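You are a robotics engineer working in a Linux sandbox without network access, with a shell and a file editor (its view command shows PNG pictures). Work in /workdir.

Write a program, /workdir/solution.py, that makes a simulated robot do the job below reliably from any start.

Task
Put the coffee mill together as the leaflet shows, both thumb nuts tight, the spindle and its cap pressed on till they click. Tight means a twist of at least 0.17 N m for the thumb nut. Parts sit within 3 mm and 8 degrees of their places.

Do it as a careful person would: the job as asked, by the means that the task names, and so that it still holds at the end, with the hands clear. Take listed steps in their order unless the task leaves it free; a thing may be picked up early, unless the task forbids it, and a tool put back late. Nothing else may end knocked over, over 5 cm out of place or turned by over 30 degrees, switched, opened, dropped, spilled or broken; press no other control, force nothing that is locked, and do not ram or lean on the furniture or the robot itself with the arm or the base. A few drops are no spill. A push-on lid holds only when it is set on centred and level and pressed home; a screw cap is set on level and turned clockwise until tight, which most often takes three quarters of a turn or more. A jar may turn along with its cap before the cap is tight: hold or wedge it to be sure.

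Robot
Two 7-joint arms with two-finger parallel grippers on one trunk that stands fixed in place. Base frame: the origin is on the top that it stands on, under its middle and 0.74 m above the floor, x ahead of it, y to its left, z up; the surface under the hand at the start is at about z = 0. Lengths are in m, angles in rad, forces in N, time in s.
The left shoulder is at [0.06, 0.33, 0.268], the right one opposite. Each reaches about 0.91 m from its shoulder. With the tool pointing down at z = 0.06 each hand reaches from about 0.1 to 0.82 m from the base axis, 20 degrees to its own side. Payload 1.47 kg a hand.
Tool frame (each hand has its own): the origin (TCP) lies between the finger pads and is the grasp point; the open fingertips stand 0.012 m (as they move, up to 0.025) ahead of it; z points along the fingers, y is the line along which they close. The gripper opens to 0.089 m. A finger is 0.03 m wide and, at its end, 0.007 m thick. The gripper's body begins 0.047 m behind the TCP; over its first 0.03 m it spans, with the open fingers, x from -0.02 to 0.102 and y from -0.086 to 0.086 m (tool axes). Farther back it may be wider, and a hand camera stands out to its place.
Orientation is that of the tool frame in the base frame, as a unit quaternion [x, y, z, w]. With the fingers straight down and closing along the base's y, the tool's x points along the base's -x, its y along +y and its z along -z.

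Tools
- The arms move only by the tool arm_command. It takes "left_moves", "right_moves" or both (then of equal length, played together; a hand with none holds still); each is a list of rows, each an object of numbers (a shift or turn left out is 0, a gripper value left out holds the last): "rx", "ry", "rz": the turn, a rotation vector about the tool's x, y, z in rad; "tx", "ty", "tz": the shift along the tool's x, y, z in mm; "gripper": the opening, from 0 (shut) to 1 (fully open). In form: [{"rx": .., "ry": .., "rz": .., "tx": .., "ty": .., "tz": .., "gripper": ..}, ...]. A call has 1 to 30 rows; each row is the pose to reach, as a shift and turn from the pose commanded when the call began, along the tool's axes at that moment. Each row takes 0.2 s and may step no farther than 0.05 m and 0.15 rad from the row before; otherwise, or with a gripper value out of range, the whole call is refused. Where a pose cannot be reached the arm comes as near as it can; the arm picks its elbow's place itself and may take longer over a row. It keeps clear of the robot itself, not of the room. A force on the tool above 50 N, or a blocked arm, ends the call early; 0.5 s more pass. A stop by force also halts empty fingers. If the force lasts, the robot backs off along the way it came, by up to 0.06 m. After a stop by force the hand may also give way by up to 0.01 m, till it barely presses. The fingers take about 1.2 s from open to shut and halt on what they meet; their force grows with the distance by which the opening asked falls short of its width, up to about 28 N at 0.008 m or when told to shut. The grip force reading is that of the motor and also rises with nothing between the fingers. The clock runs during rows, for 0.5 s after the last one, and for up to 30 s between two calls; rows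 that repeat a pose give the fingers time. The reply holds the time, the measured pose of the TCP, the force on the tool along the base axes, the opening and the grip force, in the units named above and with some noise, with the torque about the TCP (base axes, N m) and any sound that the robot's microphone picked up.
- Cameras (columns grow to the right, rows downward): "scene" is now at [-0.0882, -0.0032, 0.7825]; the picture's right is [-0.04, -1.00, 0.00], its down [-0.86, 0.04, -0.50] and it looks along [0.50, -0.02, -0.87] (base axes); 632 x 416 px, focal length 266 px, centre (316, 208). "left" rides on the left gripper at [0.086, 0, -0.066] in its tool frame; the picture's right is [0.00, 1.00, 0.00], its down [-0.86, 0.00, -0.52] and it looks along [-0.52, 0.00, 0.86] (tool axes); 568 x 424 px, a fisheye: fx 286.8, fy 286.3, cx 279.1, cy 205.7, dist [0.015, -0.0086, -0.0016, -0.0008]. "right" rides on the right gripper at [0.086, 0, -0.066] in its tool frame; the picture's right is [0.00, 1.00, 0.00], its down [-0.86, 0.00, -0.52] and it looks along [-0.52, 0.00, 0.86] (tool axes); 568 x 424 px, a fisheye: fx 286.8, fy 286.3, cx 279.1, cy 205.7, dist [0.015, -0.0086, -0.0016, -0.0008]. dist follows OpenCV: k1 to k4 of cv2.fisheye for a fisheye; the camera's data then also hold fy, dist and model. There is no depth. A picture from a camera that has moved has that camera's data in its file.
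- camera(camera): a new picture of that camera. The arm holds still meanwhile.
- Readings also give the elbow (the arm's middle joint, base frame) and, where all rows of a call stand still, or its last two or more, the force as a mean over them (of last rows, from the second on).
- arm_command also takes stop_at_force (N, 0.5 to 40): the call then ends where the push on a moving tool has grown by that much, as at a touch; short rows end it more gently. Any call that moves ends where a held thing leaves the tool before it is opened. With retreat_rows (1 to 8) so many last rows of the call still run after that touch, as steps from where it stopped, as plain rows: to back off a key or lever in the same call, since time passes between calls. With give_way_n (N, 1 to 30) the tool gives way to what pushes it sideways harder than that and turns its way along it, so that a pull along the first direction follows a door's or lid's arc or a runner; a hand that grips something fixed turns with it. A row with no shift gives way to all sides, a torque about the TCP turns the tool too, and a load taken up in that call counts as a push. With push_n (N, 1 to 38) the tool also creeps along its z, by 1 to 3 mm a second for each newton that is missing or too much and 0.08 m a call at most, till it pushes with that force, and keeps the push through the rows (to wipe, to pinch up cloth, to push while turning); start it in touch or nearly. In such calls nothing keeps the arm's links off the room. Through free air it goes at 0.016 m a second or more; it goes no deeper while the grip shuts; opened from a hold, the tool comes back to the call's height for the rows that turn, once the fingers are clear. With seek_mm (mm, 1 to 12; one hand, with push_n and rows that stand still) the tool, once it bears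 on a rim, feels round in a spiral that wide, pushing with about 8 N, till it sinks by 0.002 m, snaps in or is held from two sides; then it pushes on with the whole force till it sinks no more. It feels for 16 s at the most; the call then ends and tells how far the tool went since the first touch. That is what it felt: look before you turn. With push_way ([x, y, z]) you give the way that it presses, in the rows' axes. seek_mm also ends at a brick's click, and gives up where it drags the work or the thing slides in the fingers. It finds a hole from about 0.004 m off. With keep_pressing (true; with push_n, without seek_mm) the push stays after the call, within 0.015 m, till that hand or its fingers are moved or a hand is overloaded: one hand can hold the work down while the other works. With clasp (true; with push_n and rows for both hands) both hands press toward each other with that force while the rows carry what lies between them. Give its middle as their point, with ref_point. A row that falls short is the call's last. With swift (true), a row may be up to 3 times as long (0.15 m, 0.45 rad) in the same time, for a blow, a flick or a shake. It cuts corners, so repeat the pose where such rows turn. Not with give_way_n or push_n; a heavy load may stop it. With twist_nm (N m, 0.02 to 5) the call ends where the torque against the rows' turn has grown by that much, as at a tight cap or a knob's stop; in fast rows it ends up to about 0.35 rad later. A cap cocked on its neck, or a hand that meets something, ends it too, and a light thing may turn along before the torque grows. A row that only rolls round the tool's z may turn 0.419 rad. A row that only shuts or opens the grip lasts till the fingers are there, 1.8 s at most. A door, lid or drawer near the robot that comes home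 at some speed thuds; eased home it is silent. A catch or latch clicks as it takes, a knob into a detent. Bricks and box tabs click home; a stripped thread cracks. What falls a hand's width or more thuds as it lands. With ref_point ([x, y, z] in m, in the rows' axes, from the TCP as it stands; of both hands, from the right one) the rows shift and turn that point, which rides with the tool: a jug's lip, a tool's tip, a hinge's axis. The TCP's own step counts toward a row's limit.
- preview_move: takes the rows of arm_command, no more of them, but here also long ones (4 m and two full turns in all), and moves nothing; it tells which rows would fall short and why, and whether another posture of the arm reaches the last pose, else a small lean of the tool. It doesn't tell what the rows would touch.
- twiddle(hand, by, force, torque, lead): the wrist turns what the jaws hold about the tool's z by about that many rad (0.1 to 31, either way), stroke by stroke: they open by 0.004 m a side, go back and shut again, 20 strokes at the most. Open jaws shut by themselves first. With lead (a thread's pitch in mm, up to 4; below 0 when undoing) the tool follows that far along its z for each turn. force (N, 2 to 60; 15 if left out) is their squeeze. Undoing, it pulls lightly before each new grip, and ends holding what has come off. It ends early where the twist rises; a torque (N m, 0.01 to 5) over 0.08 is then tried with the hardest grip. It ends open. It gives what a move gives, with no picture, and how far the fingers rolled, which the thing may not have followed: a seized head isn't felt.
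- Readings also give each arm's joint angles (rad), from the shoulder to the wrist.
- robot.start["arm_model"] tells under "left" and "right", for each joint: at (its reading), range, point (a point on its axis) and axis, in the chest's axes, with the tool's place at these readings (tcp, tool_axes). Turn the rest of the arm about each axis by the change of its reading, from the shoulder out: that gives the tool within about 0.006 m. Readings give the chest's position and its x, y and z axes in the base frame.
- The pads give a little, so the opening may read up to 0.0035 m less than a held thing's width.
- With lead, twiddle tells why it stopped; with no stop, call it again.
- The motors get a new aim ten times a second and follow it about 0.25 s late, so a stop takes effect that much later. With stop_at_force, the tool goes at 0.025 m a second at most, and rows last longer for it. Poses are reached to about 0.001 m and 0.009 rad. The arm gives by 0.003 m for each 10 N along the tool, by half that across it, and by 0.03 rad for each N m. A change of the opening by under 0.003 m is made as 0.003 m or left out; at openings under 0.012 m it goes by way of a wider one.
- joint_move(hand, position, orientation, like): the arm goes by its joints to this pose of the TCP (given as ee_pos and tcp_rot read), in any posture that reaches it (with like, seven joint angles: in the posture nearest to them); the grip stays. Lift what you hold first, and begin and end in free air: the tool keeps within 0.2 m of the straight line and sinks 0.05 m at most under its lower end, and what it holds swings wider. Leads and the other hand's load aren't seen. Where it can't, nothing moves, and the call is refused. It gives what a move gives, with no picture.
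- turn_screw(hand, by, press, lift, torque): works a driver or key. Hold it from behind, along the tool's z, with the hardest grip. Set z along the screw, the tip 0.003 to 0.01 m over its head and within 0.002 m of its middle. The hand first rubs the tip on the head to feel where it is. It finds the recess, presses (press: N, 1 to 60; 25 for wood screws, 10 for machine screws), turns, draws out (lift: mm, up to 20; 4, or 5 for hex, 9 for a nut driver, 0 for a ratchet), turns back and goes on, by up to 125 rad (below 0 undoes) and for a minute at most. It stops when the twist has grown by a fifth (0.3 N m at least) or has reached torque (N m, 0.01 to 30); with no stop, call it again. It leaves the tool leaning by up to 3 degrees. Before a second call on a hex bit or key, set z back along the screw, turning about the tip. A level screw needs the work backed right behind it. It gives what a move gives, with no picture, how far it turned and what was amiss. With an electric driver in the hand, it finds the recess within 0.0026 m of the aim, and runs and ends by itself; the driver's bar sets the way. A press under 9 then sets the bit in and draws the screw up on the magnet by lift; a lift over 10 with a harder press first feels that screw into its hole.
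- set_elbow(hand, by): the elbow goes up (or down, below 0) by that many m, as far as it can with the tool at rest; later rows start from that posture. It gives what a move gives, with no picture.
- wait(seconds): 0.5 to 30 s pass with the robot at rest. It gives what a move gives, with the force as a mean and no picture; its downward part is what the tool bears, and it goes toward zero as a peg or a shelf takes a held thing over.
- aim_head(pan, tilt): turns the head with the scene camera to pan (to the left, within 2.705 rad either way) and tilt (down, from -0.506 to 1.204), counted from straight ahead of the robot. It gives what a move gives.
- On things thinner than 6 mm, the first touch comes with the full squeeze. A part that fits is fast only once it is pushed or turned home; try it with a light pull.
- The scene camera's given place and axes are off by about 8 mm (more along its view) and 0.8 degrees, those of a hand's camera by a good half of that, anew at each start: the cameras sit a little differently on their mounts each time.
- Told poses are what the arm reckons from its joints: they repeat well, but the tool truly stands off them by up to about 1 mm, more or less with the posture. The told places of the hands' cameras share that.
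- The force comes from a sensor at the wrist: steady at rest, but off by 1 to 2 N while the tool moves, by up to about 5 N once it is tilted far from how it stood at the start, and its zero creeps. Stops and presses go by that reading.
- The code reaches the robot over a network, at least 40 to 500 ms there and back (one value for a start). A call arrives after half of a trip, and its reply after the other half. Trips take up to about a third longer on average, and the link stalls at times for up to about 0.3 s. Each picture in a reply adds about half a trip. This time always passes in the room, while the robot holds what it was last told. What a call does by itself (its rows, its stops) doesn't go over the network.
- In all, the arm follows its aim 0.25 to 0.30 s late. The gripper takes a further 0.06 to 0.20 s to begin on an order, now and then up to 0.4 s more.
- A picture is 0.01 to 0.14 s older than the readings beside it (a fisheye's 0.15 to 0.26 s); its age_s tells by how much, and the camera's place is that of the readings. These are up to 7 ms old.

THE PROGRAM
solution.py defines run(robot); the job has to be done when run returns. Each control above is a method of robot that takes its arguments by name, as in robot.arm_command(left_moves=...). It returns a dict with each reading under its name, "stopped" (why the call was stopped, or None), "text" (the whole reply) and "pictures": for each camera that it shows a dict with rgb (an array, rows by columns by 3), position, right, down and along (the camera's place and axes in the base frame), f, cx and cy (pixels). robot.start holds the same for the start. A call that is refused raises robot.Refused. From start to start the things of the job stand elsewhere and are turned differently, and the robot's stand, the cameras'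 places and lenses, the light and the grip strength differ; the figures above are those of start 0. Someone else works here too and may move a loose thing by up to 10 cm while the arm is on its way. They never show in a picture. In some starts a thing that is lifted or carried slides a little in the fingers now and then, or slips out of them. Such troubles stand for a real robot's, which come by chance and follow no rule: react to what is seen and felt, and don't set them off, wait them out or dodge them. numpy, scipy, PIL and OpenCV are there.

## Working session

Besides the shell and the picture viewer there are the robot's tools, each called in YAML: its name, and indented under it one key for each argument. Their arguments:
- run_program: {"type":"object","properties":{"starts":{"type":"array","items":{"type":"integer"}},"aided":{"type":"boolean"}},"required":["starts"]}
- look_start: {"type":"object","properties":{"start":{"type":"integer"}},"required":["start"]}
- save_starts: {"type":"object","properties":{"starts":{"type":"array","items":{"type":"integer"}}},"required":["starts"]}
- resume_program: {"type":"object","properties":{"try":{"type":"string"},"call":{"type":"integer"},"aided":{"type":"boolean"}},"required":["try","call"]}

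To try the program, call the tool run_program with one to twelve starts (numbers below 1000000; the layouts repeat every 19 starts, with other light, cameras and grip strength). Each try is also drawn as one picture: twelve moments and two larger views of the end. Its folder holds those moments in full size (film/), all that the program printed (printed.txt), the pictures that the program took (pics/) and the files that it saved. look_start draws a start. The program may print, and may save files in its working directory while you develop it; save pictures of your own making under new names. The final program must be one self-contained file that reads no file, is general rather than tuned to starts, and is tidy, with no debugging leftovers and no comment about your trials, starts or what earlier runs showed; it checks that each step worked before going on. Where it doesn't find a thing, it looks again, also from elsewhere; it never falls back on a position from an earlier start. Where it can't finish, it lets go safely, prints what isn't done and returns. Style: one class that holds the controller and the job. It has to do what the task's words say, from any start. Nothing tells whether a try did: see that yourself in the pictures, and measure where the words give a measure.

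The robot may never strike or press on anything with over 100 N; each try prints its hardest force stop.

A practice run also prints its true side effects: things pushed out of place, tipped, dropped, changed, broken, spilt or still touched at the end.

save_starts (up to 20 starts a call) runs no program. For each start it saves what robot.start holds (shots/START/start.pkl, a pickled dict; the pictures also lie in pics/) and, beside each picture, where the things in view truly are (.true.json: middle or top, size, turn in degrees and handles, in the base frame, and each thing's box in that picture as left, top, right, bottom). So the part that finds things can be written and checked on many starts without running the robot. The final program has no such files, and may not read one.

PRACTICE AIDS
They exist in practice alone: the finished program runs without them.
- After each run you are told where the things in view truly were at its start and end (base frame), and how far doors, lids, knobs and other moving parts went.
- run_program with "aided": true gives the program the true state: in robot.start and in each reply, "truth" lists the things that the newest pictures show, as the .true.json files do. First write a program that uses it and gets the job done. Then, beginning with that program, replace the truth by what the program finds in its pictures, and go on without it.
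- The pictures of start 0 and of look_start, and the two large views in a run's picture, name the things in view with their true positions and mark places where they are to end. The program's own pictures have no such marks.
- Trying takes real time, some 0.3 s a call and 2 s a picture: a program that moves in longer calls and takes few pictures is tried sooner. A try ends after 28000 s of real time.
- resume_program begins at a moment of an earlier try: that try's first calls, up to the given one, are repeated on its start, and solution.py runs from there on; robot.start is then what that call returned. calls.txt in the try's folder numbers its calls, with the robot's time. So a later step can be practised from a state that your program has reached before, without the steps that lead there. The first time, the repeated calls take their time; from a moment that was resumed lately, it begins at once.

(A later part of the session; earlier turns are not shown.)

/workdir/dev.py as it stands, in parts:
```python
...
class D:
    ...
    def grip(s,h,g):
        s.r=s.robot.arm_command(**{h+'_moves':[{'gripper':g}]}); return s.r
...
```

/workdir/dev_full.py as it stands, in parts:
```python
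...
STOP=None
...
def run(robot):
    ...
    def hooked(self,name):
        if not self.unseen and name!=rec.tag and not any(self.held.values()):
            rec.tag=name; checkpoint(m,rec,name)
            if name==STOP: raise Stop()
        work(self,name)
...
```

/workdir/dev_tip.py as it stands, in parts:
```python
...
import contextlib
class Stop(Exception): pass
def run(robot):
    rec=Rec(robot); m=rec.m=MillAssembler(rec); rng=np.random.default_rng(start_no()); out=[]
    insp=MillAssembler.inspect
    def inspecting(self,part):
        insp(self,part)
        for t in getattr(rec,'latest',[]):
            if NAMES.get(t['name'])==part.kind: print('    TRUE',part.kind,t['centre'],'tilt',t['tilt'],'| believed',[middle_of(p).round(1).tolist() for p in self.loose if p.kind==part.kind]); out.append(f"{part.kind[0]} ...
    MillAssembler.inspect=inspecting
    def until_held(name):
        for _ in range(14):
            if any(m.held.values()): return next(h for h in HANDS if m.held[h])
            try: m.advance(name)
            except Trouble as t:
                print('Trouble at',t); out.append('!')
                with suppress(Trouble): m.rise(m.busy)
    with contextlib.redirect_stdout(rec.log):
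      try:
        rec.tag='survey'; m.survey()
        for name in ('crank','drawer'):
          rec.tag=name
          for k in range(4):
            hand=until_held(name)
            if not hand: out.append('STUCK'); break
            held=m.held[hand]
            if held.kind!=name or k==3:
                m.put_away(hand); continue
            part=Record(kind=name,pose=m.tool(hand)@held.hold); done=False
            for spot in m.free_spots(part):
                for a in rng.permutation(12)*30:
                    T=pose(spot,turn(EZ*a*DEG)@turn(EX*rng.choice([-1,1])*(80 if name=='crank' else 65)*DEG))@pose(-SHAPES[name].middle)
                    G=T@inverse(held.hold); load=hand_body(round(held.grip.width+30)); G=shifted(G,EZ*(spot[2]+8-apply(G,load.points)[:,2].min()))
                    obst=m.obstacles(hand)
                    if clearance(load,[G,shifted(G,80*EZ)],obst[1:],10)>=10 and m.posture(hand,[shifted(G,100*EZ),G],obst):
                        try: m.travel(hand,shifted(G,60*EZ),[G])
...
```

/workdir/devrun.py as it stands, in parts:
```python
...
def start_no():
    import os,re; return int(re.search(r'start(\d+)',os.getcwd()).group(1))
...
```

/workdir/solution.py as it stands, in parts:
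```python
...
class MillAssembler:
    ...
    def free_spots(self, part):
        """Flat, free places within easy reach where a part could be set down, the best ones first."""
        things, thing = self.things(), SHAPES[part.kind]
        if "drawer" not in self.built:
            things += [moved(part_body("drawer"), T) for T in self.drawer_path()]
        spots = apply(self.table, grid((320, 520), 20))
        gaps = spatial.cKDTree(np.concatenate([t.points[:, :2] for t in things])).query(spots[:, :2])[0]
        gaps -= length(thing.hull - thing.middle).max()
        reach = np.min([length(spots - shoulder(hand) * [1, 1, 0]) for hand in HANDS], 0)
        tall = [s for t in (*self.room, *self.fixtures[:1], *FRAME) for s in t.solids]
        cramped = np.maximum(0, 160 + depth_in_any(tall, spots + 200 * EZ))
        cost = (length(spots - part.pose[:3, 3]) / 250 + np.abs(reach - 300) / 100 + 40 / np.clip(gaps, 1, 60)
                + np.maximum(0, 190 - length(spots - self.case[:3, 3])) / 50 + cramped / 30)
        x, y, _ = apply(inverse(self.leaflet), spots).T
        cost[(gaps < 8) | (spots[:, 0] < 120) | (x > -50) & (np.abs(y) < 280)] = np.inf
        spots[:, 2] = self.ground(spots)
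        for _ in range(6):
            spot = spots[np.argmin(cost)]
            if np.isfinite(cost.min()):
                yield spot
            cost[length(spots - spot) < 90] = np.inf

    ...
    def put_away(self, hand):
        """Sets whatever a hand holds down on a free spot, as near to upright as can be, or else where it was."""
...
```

```bash
cd /workdir; cp final.py fallback_028.py; ls runs/028_start43 runs/028_start43/pics | head -30; head -c 1500 runs/028_start43/calls.txt; echo; grep -n "" runs/028_start43/calls.txt | sed -n 110,175p | cut -c1-260
```

```text
runs/028_start43:
calls.txt
film
film.png
pics
printed.txt
solution.py

runs/028_start43/pics:
000_left.json
000_left.png
000_right.json
000_right.png
000_scene.json
000_scene.png
008_scene.json
008_scene.png
013_left.json
013_left.png
017_left.json
017_left.png
020_left.json
020_left.png
024_left.json
024_left.png
028_left.json
028_left.png
032_left.json
032_left.png
036_left.json
1 1.3 s arm_command
2 2.9 s arm_command
3 4.8 s joint_move
4 7.2 s joint_move
5 8.4 s aim_head
6 9.6 s wait
7 9.8 s camera
8 14.8 s joint_move
9 17.6 s joint_move
10 18.8 s wait
11 19.0 s camera
12 23.2 s joint_move
13 24.4 s wait
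14 24.6 s camera
15 26.6 s joint_move
16 27.8 s wait
17 28.0 s camera
18 31.3 s joint_move
19 32.5 s wait
20 33.0 s camera
21 35.6 s joint_move
22 36.8 s wait
23 37.0 s camera
24 44.9 s joint_move
25 46.1 s wait
26 46.4 s camera
27 52.4 s joint_move
28 53.6 s wait
29 53.9 s camera
30 60.7 s joint_move
31 61.9 s wait
32 62.1 s camera
33 67.0 s joint_move
34 68.2 s wait
35 68.4 s camera
36 70.5 s joint_move
37 73.2 s joint_move
38 74.4 s wait
39 74.6 s camera
40 77.2 s joint_move
41 78.4 s wait
42 78.6 s camera
43 81.1 s joint_move
44 82.3 s wait
45 82.5 s camera
46 83.7 s arm_command
47 85.6 s joint_move
48 86.6 s arm_command
49 87.8 s wait
50 88.0 s camera
51 93.4 s joint_move
52 94.6 s wait
53 94.8 s camera
54 101.2 s joint_move
55 105.3 s joint_move
56 106.6 s wait
57 106.8 s camera
58 113.4 s joint_move
59 114.6 s wait
60 114.8 s camera
61 121.7 s joint_move
62 122.9 s wait
63 123.1 s camera
64 127.3 s joint_move
65 128.6 s wait
66 128.8 s camera
67 161.3 s joint_move
68 163.5 s joint_move
69 164.7 s wait
70 165.0 s camera
71 167.7 s joint_move
72 168.9 s wait
73 169.1 s camera
74 172.0 s joint_move
75 173.2 s wait
76 173.4 s camera
77 182.2 s arm_command
78 184.1 s joint_move
79 185.3 s wait
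80 185.6 s camera
81 187.0 s arm_command
82 189.1 s ar
110:110 238.8 s wait
111:111 239.1 s camera
112:112 240.2 s arm_command
113:113 242.4 s arm_command
114:114 243.9 s arm_command
115:115 245.2 s wait
116:116 245.4 s camera
117:117 247.1 s arm_command
118:118 248.7 s arm_command
119:119 253.0 s joint_move
120:120 254.2 s arm_command
121:121 255.4 s wait
122:122 255.7 s camera
123:123 257.2 s arm_command
124:124 258.4 s arm_command
125:125 259.4 s arm_command
126:126 261.8 s arm_command
127:127 265.4 s joint_move
128:128 266.6 s wait
129:129 266.9 s camera
130:130 268.5 s arm_command
131:131 269.8 s arm_command
132:132 270.9 s arm_command
133:133 273.3 s arm_command
134:134 275.8 s joint_move
135:135 277.1 s wait
136:136 277.3 s camera
137:137 278.8 s arm_command
138:138 280.0 s arm_command
139:139 281.2 s arm_command
140:140 283.6 s arm_command
141:141 285.3 s arm_command
142:142 289.1 s joint_move
143:143 290.6 s arm_command
144:144 292.9 s arm_command
145:145 294.0 s arm_command
146:146 295.4 s arm_command
147:147 296.4 s arm_command
148:148 301.4 s joint_move
149:149 304.8 s joint_move
150:150 306.0 s wait
151:151 306.2 s camera
152:152 308.9 s joint_move
153:153 310.1 s wait
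154:154 310.3 s camera
155:155 312.8 s joint_move
156:156 314.4 s joint_move
157:157 315.6 s wait
158:158 315.9 s camera
159:159 319.8 s arm_command
160:160 322.3 s joint_move
161:161 326.4 s joint_move
162:162 327.6 s arm_command
163:163 328.8 s wait
164:164 329.0 s camera
165:165 330.1 s arm_command
166:166 332.3 s arm_command
167:167 333.9 s arm_command
168:168 335.1 s wait
169:169 335.4 s camera
170:170 337.1 s arm_command
171:171 339.1 s arm_command
172:172 340.9 s joint_move
173:173 342.2 s arm_command
174:174 343.5 s wait
175:175 343.8 s camera
```

View /workdir/runs/028_start43/film.png

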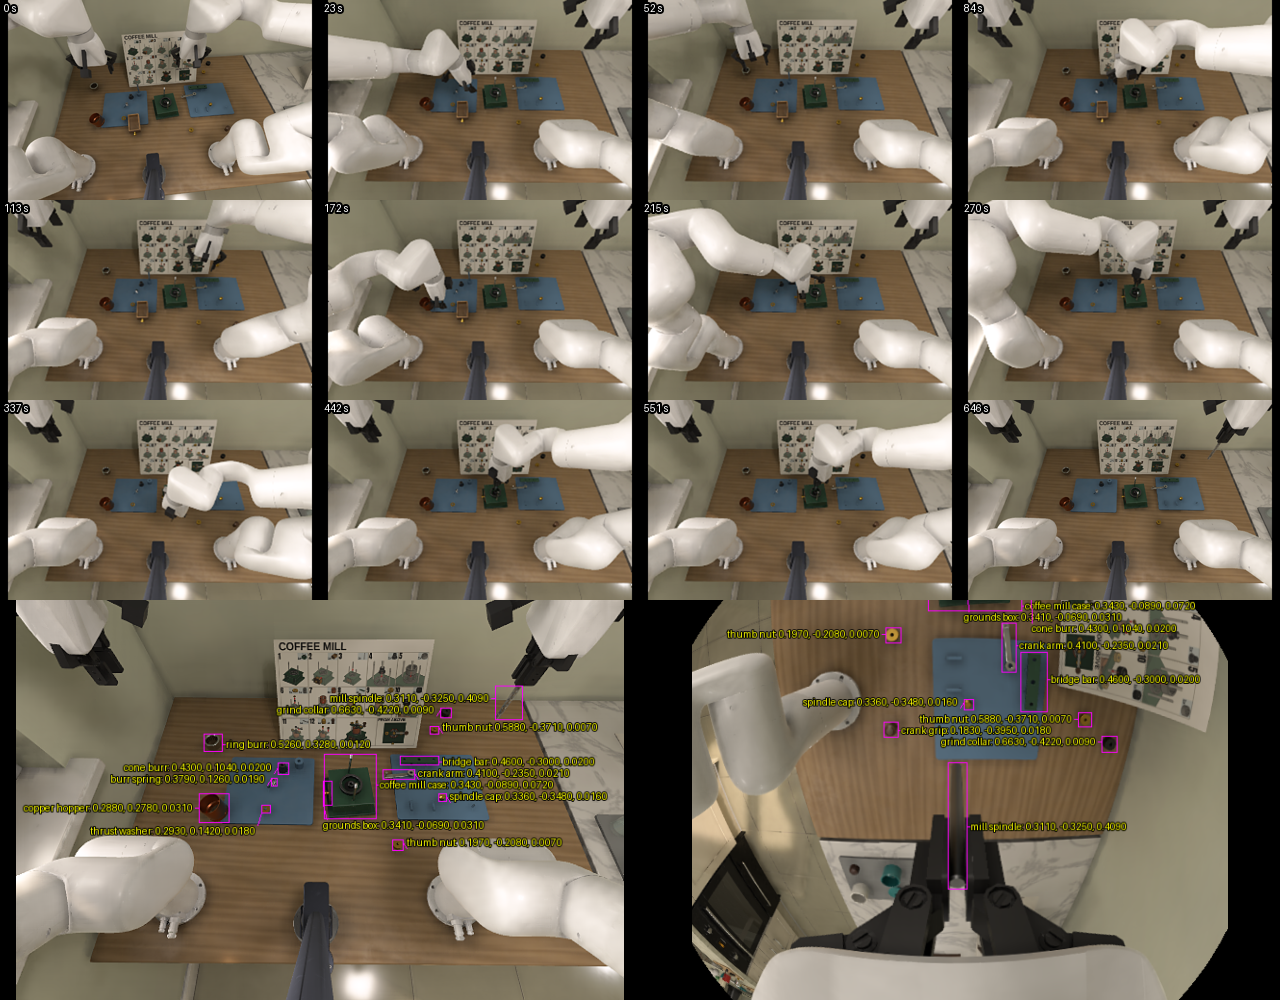

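```bash
cd /workdir && ls runs/028_start43/pics/*.png | sed 's/.*\///' | tr '\n' ' '; cat > t_pics.py <<'E'
import sys,cv2,numpy as np,glob
run=sys.argv[1]; ims=[]
for n in sys.argv[2:]:
    f=glob.glob(f'runs/{run}/pics/{int(n):03d}_*.png')[0]; im=cv2.imread(f); im=cv2.resize(im,(568,424))
    im=(255*(im/255.)**0.7).astype(np.uint8); cv2.putText(im,f.split('/')[-1],(5,20),0,.7,(0,255,255),2); ims.append(im)
while len(ims)%3: ims.append(0*ims[0])
cv2.imwrite('v/a.png',np.vstack([np.hstack(ims[i:i+3]) for i in range(0,len(ims),3)]))
E
sed -n 175,215p runs/028_start43/calls.txt | tr '\n' ';'
```

```text
000_left.png 000_right.png 000_scene.png 008_scene.png 013_left.png 017_left.png 020_left.png 024_left.png 028_left.png 032_left.png 036_left.png 040_left.png 044_left.png 049_right.png 053_right.png 056_right.png 062_right.png 066_right.png 072_right.png 076_right.png 080_right.png 084_right.png 089_left.png 092_left.png 096_left.png 101_left.png 107_left.png 113_left.png 136_left.png 142_left.png 149_left.png 156_left.png 164_left.png 181_right.png 184_right.png 188_right.png 195_right.png 200_right.png 207_right.png 215_right.png 220_right.png 231_right.png 242_right.png 253_right.png 264_right.png 275_right.png 286_right.png 296_right.png 307_right.png 318_right.png 329_right.png 339_right.png 350_right.png 175 343.8 s camera;176 345.5 s arm_command;177 348.6 s arm_command;178 352.1 s arm_command;179 353.9 s arm_command;180 355.3 s arm_command;181 356.5 s wait;182 356.8 s camera;183 359.1 s arm_command;184 360.1 s arm_command;185 361.2 s joint_move;186 362.4 s wait;187 362.6 s camera;188 364.2 s arm_command;189 367.6 s arm_command;190 371.7 s arm_command;191 376.9 s arm_command;192 378.1 s arm_command;193 380.4 s arm_command;194 381.7 s arm_command;195 382.8 s joint_move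;196 384.0 s wait;197 384.2 s camera;198 385.8 s arm_command;199 389.1 s arm_command;200 393.3 s arm_command;201 398.3 s arm_command;202 399.5 s arm_command;203 401.9 s arm_command;204 403.4 s arm_command;205 404.4 s joint_move;206 405.6 s wait;207 405.9 s camera;208 407.4 s arm_command;209 410.8 s arm_command;210 414.8 s arm_command;211 419.9 s arm_command;212 421.4 s arm_command;213 423.7 s arm_command;214 425.4 s arm_command;215 426.4 s joint_move;
```

```bash
cd /workdir && python t_pics.py 028_start43 136 142 149 156 164 195 200 207 215
```

```text
(no output)
```

View /workdir/v/a.png

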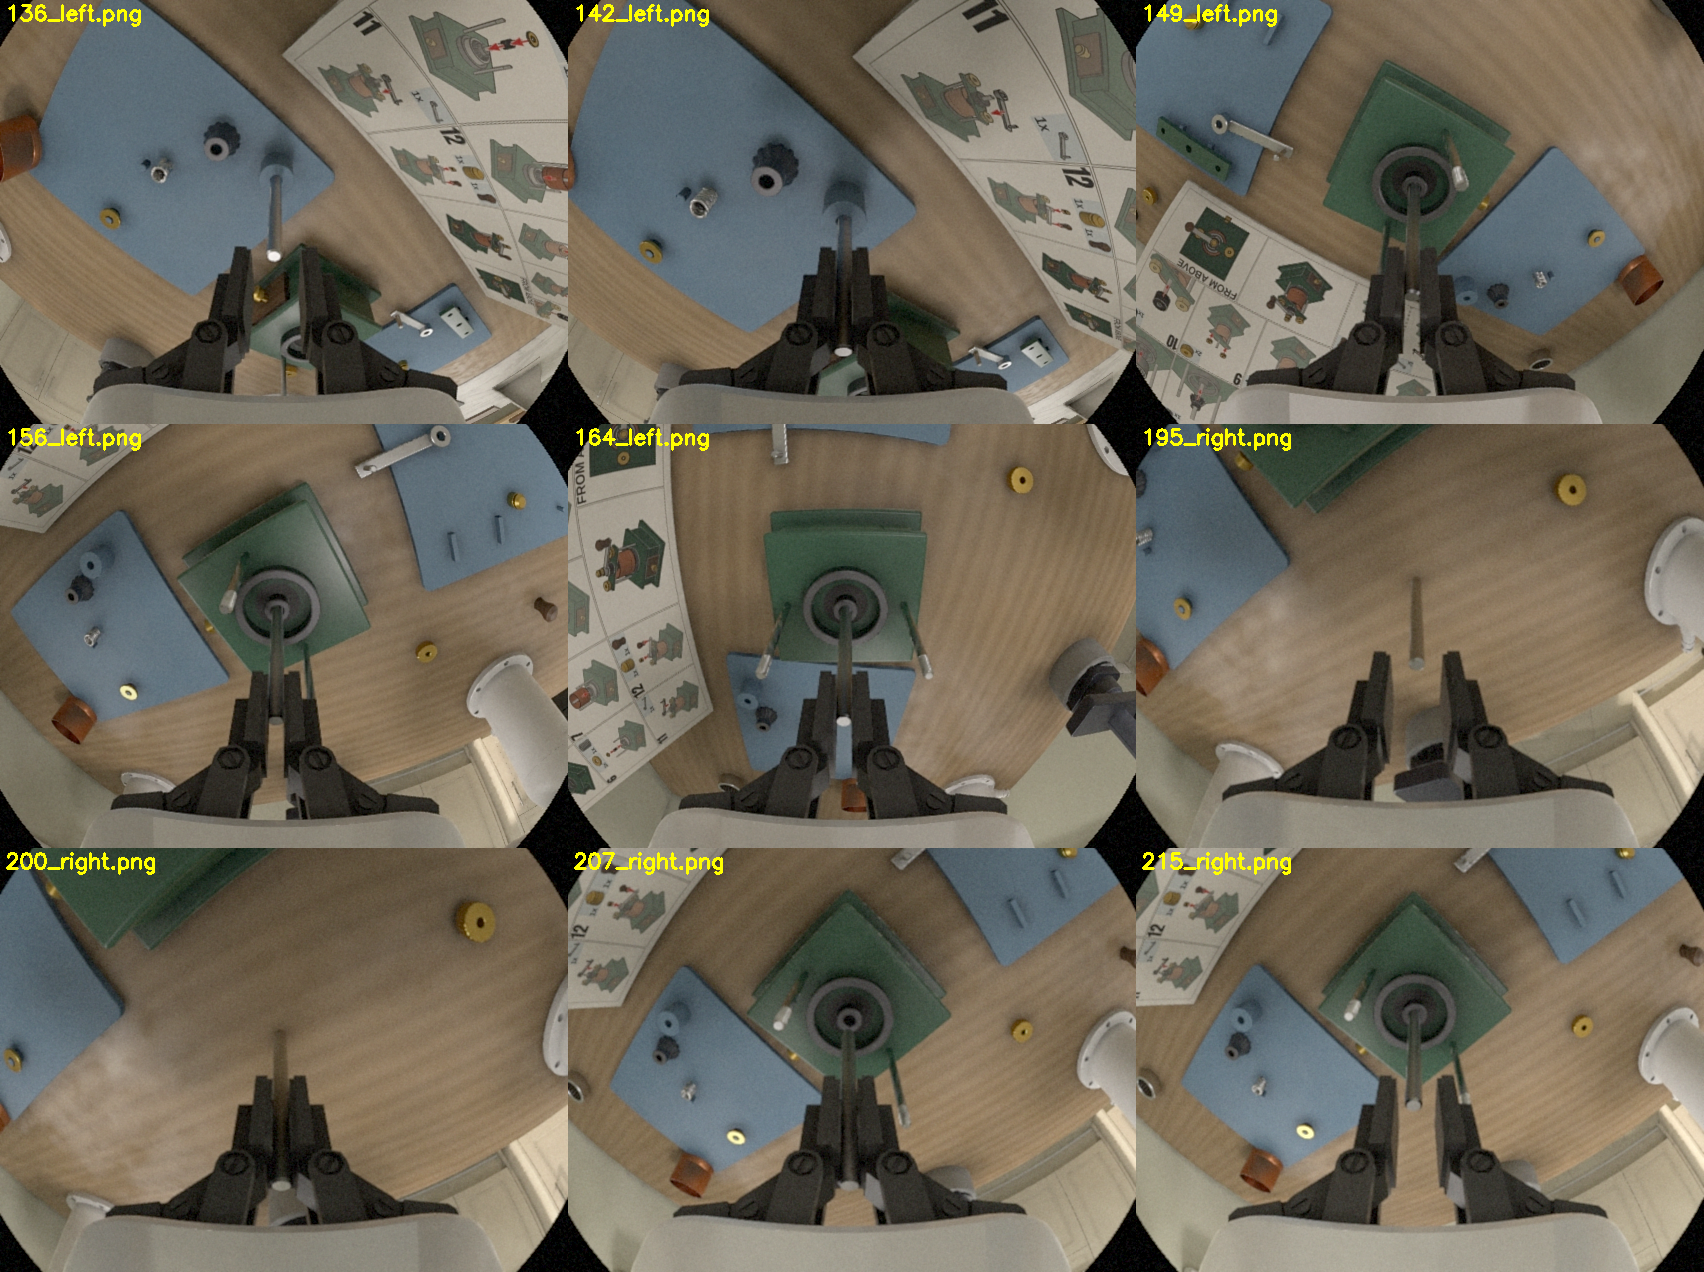

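```bash
cd /workdir && python t_pics.py 028_start43 181 184 188 220 231 242; cp v/a.png v/b.png; grep -n "camera" runs/028_start45/calls.txt | awk '$2>1180 && $2<1340' | tr '\n' ' '; ls runs/028_start45/pics/*.png | sed 's/.*\///' | sed -n 85,112p | tr '\n' ' '; head -60 runs/028_start49/calls.txt | tr '\n' ';'; cat runs/028_start49/printed.txt
```

```text
504:504 1206.5 s camera 516:516 1255.6 s camera 521:521 1261.4 s camera 526:526 1268.0 s camera 532:532 1279.2 s camera 538:538 1288.4 s camera 542:542 1299.9 s camera 545:545 1305.0 s camera 549:549 1320.9 s camera 552:552 1328.4 s camera 555:555 1336.2 s camera 1188_right.png 1191_right.png 1195_left.png 1199_left.png 1202_left.png 1205_left.png 1209_right.png 1212_right.png 1215_right.png 1218_right.png 1221_right.png 1226_right.png 1229_right.png 1233_left.png 1236_left.png 1239_left.png 1242_left.png 1246_right.png 1249_right.png 1252_right.png 1255_right.png 1259_left.png 1263_left.png 1266_left.png 1269_left.png 1273_right.png 1276_right.png 1279_right.png 1 1.5 s arm_command;2 2.8 s arm_command;3 4.8 s joint_move;4 7.0 s joint_move;5 8.2 s aim_head;6 9.5 s wait;7 9.7 s camera;8 14.5 s joint_move;9 17.2 s joint_move;10 18.4 s wait;11 18.6 s camera;12 22.7 s joint_move;13 23.9 s wait;14 24.1 s camera;15 30.6 s joint_move;16 31.9 s wait;17 32.2 s camera;18 34.5 s joint_move;19 36.8 s joint_move;20 38.0 s wait;21 38.1 s camera;22 39.8 s joint_move;23 41.0 s wait;24 41.2 s camera;25 46.3 s joint_move;26 48.8 s joint_move;27 49.7 s arm_command;28 51.0 s arm_command;29 52.3 s arm_command;30 53.2 s arm_command;31 58.5 s joint_move;32 60.1 s joint_move;33 61.3 s aim_head;34 62.5 s wait;35 62.7 s camera;36 67.6 s joint_move;37 70.4 s joint_move;38 71.7 s wait;39 71.8 s camera;40 76.1 s joint_move;41 77.3 s wait;42 77.5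 s camera;43 78.7 s arm_command;44 85.1 s joint_move;45 86.1 s arm_command;46 87.3 s wait;47 87.5 s camera;48 89.4 s joint_move;49 92.1 s joint_move;50 93.3 s wait;51 93.5 s camera;52 95.2 s joint_move;53 96.5 s wait;54 96.8 s camera;55 101.8 s joint_move;56 103.8 s joint_move;57 105.0 s arm_command;58 105.9 s arm_command;59 110.9 s joint_move;60 112.5 s joint_move;Trouble at 49 s, with the drawer: the arm met something on its way.
Trouble at 104 s, with the drawer: the arm met something on its way.
Trouble at 158 s, with the drawer: the arm met something on its way.
Trouble at 1023 s, with the second nut: the nut slipped out of the fingers.
Trouble at 1158 s, with the second nut: no way for the arm.
The coffee mill is put together.
```

View /workdir/v/b.png

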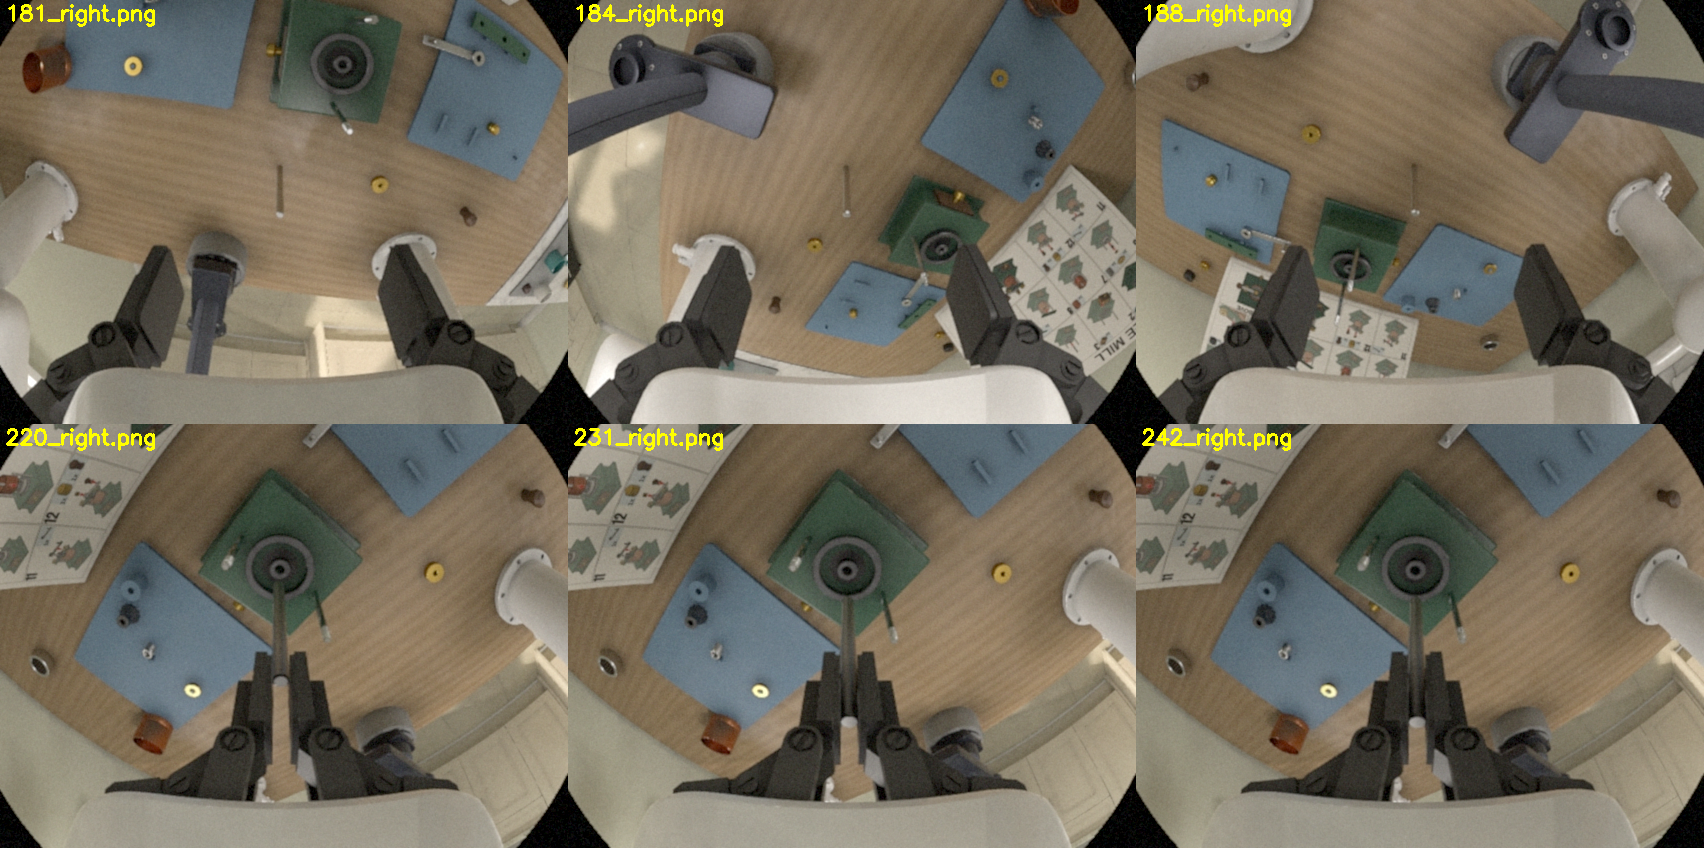

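View /workdir/runs/028_start45/film.png

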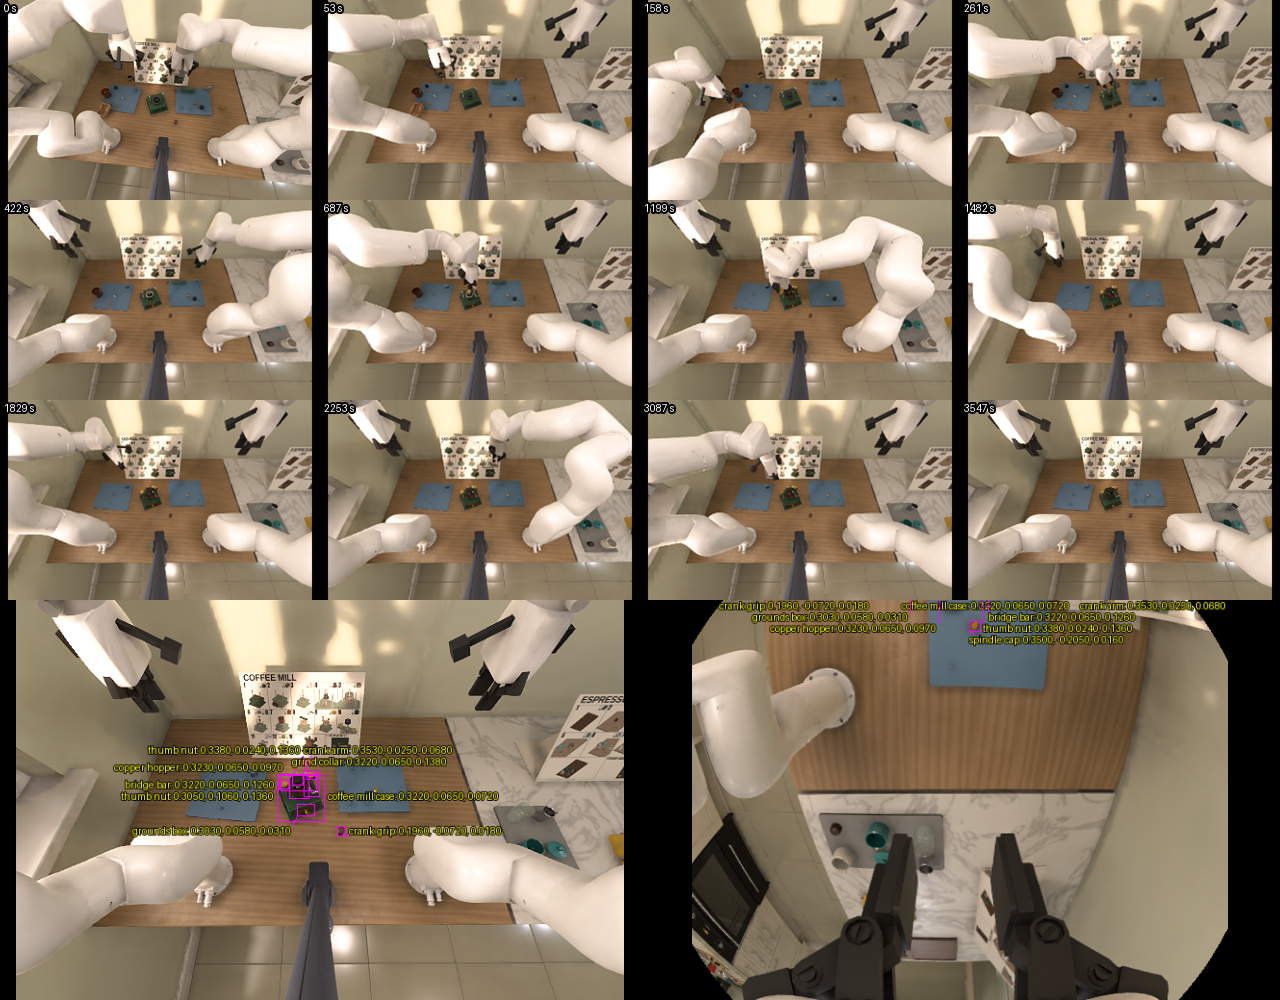

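```bash
cd /workdir && cat runs/028_start45/pics/013_left.json | head -c 600; echo; python - <<'E'
import glob
P=sorted((int(f.split('/')[-1].split('_')[0]),f) for f in glob.glob('runs/028_start45/pics/*.png') if '000_' not in f)
C=[l.split() for l in open('runs/028_start45/calls.txt') if 'camera' in l]
print(len(P),len(C))
print([(p[0],c[0],c[1]) for p,c in zip(P,C) if 1150<float(c[1])<1340])
E
sed -n 490,545p runs/028_start45/calls.txt | tr '\n' ';'
```

```text
{"position": [0.3895, 0.0098, 0.3021], "right": [-0.6997, -0.7145, -0.0013], "down": [-0.671, 0.6565, 0.3447], "along": [-0.2454, 0.242, -0.9387], "f": 286.8, "cx": 279.1, "cy": 205.7, "fy": 286.3, "dist": [0.015, -0.0086, -0.0016, -0.0008], "model": "fisheye", "age_s": 0.208}
418 419
[(542, '492', '1165.7'), (555, '504', '1206.5'), (567, '516', '1255.6'), (572, '521', '1261.4'), (578, '526', '1268.0'), (584, '532', '1279.2'), (590, '538', '1288.4'), (594, '542', '1299.9'), (597, '545', '1305.0'), (601, '549', '1320.9'), (604, '552', '1328.4'), (608, '555', '1336.2')]
490 1164.5 s arm_command;491 1165.6 s wait;492 1165.7 s camera;493 1166.7 s arm_command;494 1168.8 s arm_command;495 1170.2 s arm_command;496 1198.5 s twiddle;497 1199.4 s arm_command;498 1200.8 s arm_command;499 1202.0 s arm_command;500 1202.9 s arm_command;501 1204.5 s joint_move;502 1205.3 s arm_command;503 1206.4 s wait;504 1206.5 s camera;505 1207.6 s arm_command;506 1209.6 s arm_command;507 1211.0 s arm_command;508 1245.0 s twiddle;509 1245.8 s arm_command;510 1247.1 s arm_command;511 1249.2 s arm_command;512 1250.0 s arm_command;513 1253.0 s joint_move;514 1254.5 s arm_command;515 1255.5 s wait;516 1255.6 s camera;517 1256.8 s arm_command;518 1258.8 s arm_command;519 1260.2 s arm_command;520 1261.3 s wait;521 1261.4 s camera;522 1262.9 s arm_command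;523 1264.4 s arm_command;524 1266.9 s joint_move;525 1268.0 s wait;526 1268.0 s camera;527 1270.3 s arm_command;528 1275.3 s arm_command;529 1276.6 s arm_command;530 1277.8 s arm_command;531 1278.9 s wait;532 1279.2 s camera;533 1282.2 s arm_command;534 1283.2 s arm_command;535 1285.6 s joint_move;536 1287.2 s arm_command;537 1288.3 s wait;538 1288.4 s camera;539 1294.7 s arm_command;540 1298.7 s joint_move;541 1299.8 s wait;542 1299.9 s camera;543 1303.9 s joint_move;544 1305.0 s wait;545 1305.0 s camera;
```

```bash
cd /workdir && python - <<'E'
import glob
P=sorted((int(f.split('/')[-1].split('_')[0]),f) for f in glob.glob('runs/028_start45/pics/*.png') if '000_' not in f)
C=[l.split() for l in open('runs/028_start45/calls.txt') if 'camera' in l]
print([(p[0],p[1][-7:-4],c[1]) for p,c in zip(P,C) if 340<float(c[1])<1170])
E
python t_pics.py 028_start45 542 567 578 584 590 594
```

```text
[(213, 'eft', '358.0'), (217, 'ght', '364.9'), (220, 'ght', '368.8'), (224, 'ght', '372.7'), (228, 'ght', '382.3'), (238, 'ght', '403.8'), (241, 'ght', '408.0'), (244, 'ght', '411.6'), (247, 'ght', '417.6'), (251, 'ght', '422.8'), (254, 'ght', '428.9'), (257, 'ght', '432.9'), (260, 'ght', '436.8'), (264, 'ght', '472.4'), (267, 'ght', '476.2'), (270, 'ght', '480.1'), (274, 'ght', '490.8'), (280, 'ght', '496.4'), (285, 'ght', '505.0'), (304, 'ght', '531.3'), (308, 'eft', '537.6'), (313, 'eft', '543.9'), (316, 'eft', '550.0'), (320, 'eft', '557.4'), (323, 'eft', '565.3'), (326, 'eft', '570.5'), (330, 'ght', '579.1'), (334, 'ght', '586.5'), (337, 'ght', '594.4'), (340, 'ght', '599.6'), (344, 'eft', '607.4'), (347, 'eft', '611.3'), (350, 'eft', '615.2'), (355, 'eft', '622.0'), (360, 'eft', '627.8'), (365, 'eft', '635.2'), (378, 'eft', '655.9'), (383, 'eft', '664.0'), (388, 'eft', '669.6'),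 (394, 'eft', '677.1'), (401, 'eft', '688.4'), (407, 'eft', '697.1'), (412, 'eft', '703.1'), (417, 'eft', '710.2'), (425, 'eft', '725.6'), (429, 'eft', '731.9'), (434, 'eft', '737.8'), (440, 'eft', '746.9'), (446, 'eft', '758.0'), (453, 'ght', '768.4'), (458, 'ght', '774.0'), (464, 'ght', '783.0'), (470, 'ght', '790.7'), (474, 'ght', '794.5'), (488, 'ght', '937.0'), (493, 'ght', '943.9'), (496, 'ght', '947.9'), (502, 'ght', '963.7'), (507, 'ght', '969.2'), (514, 'ght', '977.9'), (520, 'ght', '985.4'), (526, 'ght', '991.1'), (542, 'ght', '1165.7')]
```

View /workdir/v/a.png

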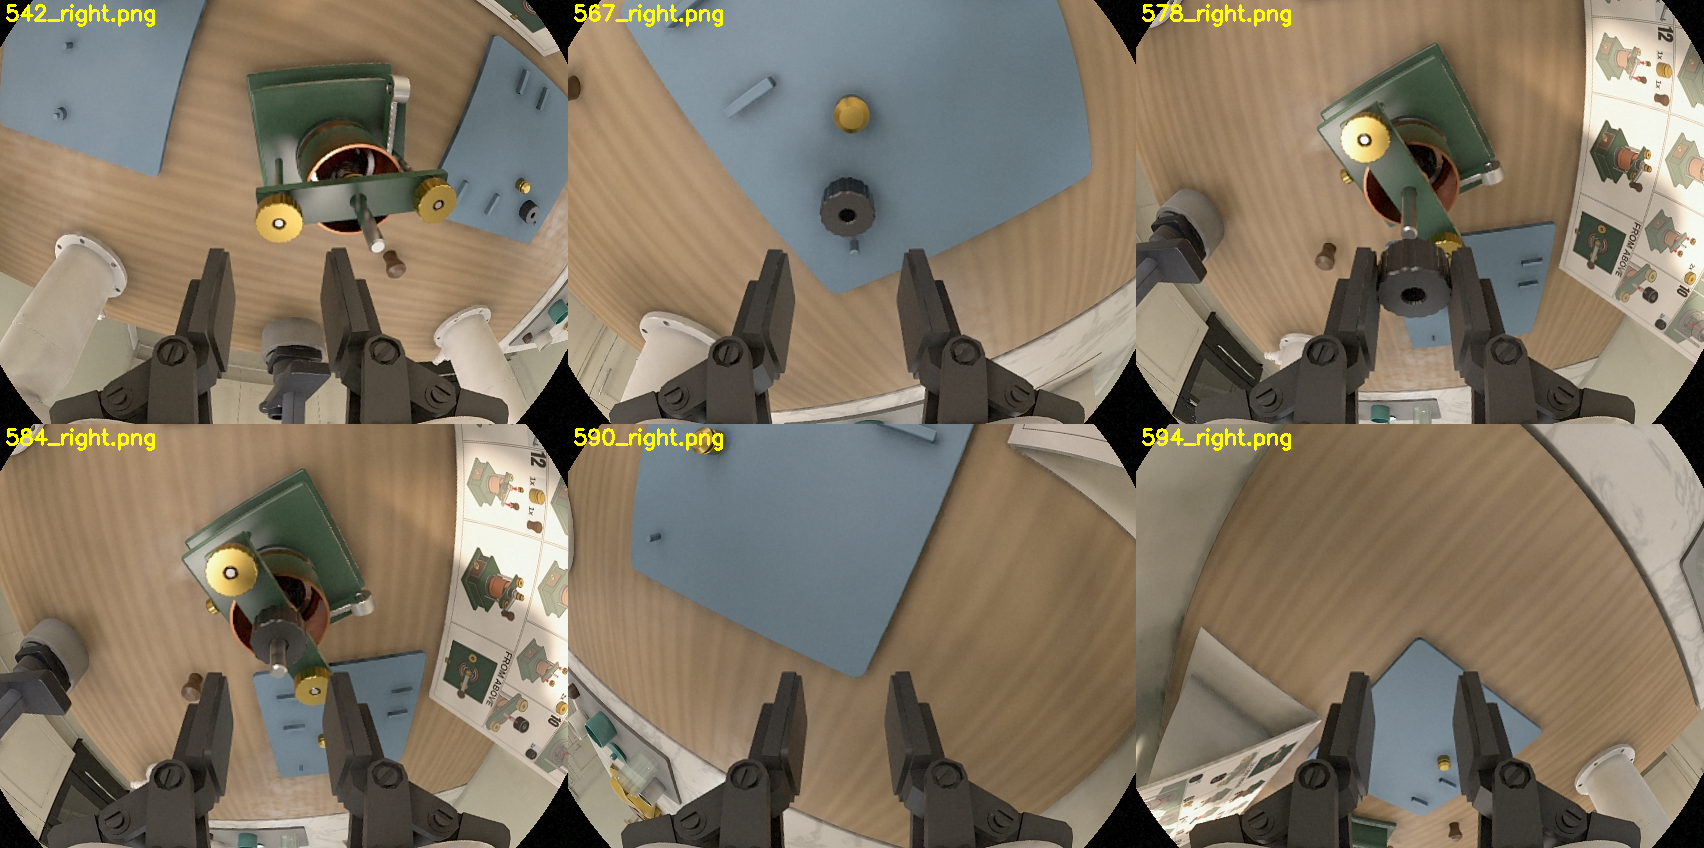

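```bash
cd /workdir && python t_pics.py 028_start45 213 220 228 264 274 280 285 304 347
```

```text
(no output)
```

View /workdir/v/a.png

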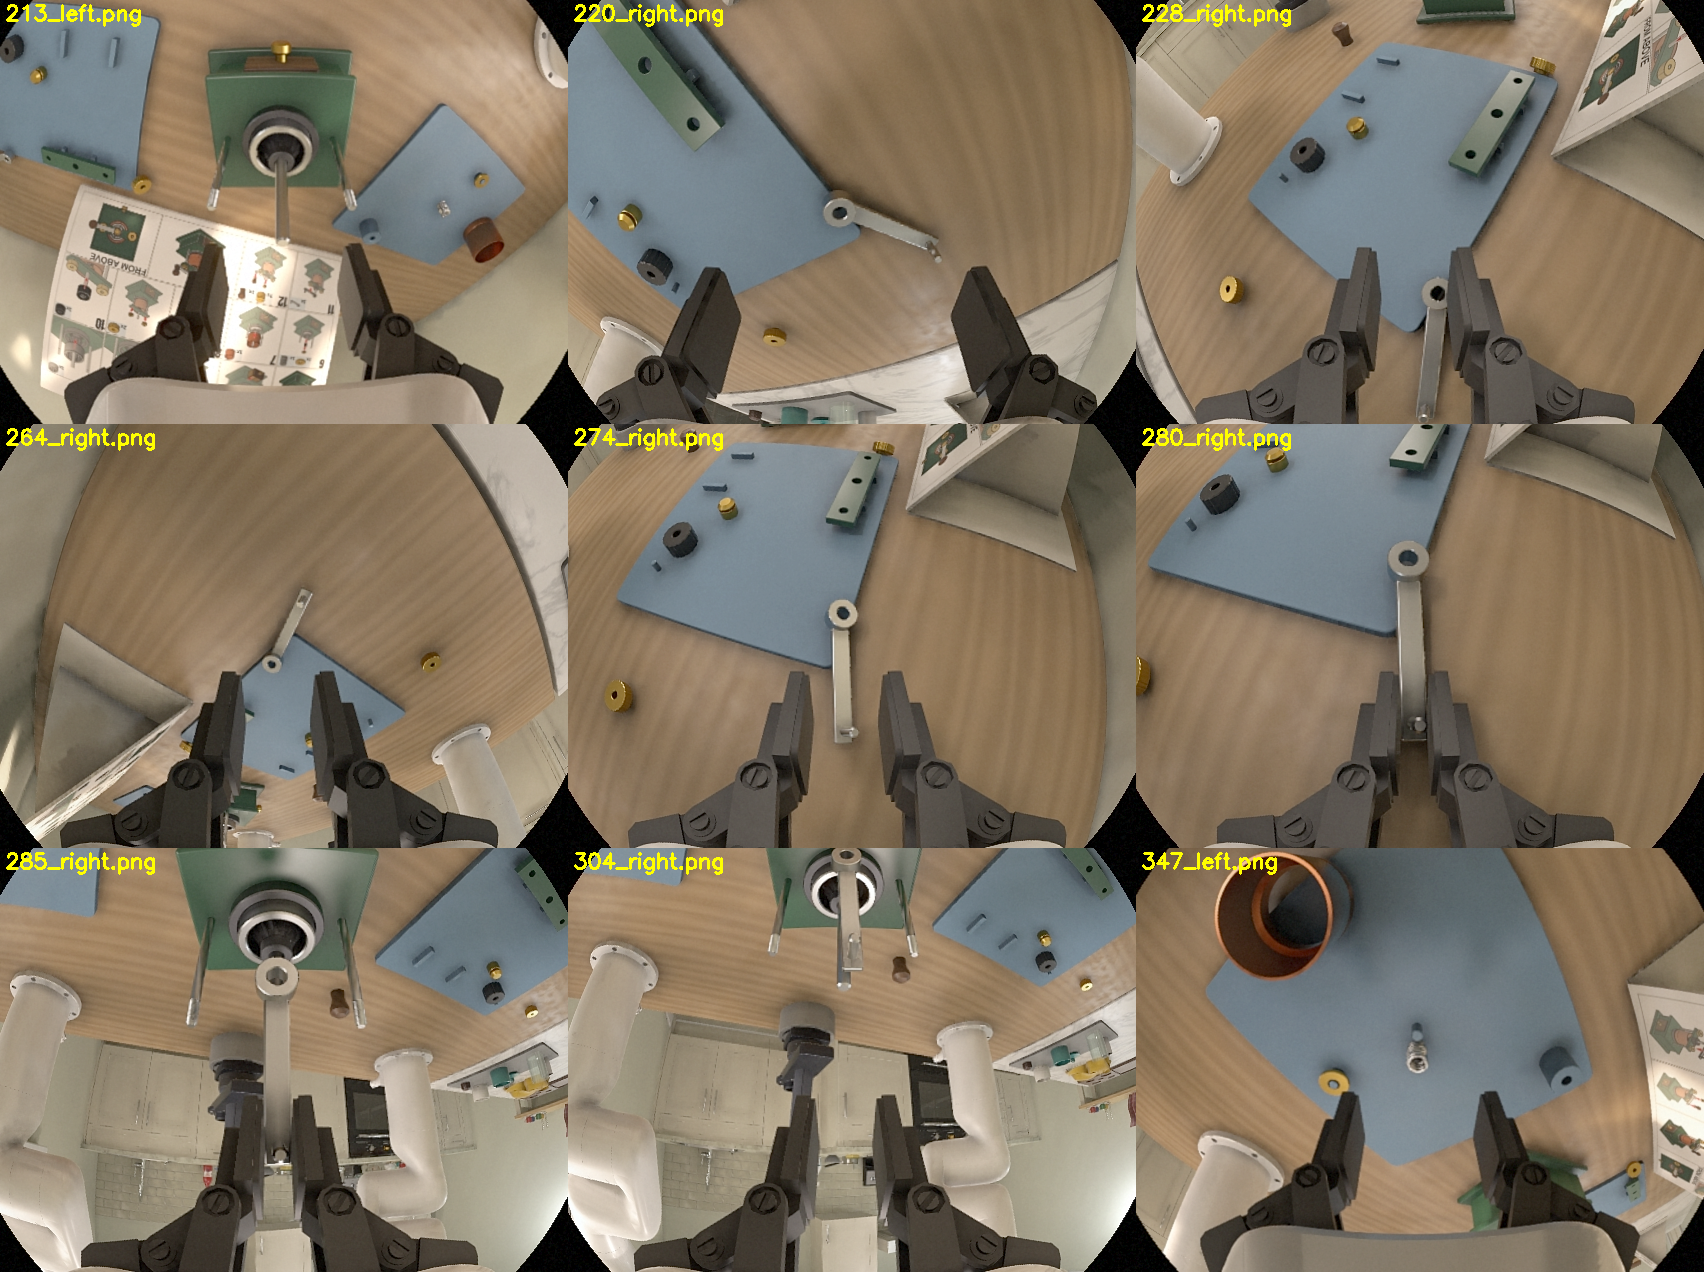

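```bash
cd /workdir && python - <<'E'
a=open('dev_full.py').read().replace('def run(robot):','def run_full(robot):').replace("if name==STOP:","if name==STOPS[start_no()]:")
b=open('dev_tip.py').read().split('class Stop(Exception): pass\n')[1].replace('def run(robot):','def run_tip(robot):').replace("for name in ('crank','drawer'):","for name in ('crank',):").replace('range(14)','range(7)').replace('range(4)','range(6)').replace("or k==3:","or k==5 or held.step!=name:").replace("m.put_away(hand); continue","out.append(f'aside{held.grip.lean}'); m.put_away(hand); continue")
b=b.replace("if held.kind!=name or k==5 or held.step!=name:\n                out.append(f'aside{held.grip.lean}'); m.put_away(hand); continue","if held.kind!=name or k==5 or held.step!=name:\n                out.append(f'aside{held.grip.lean}')\n                try: m.put_away(hand)\n                except Trouble as t: print('Trouble at',t); out.append('!!')\n                continue")
open('solution.py','w').write(a+b+'''
STOPS={43:'cone',45:'washer',49:'spindle'}
def run(robot): (run_full if start_no() in STOPS else run_tip)(robot)
''')
E
python -c "import solution"
```

```text
(no output)
```

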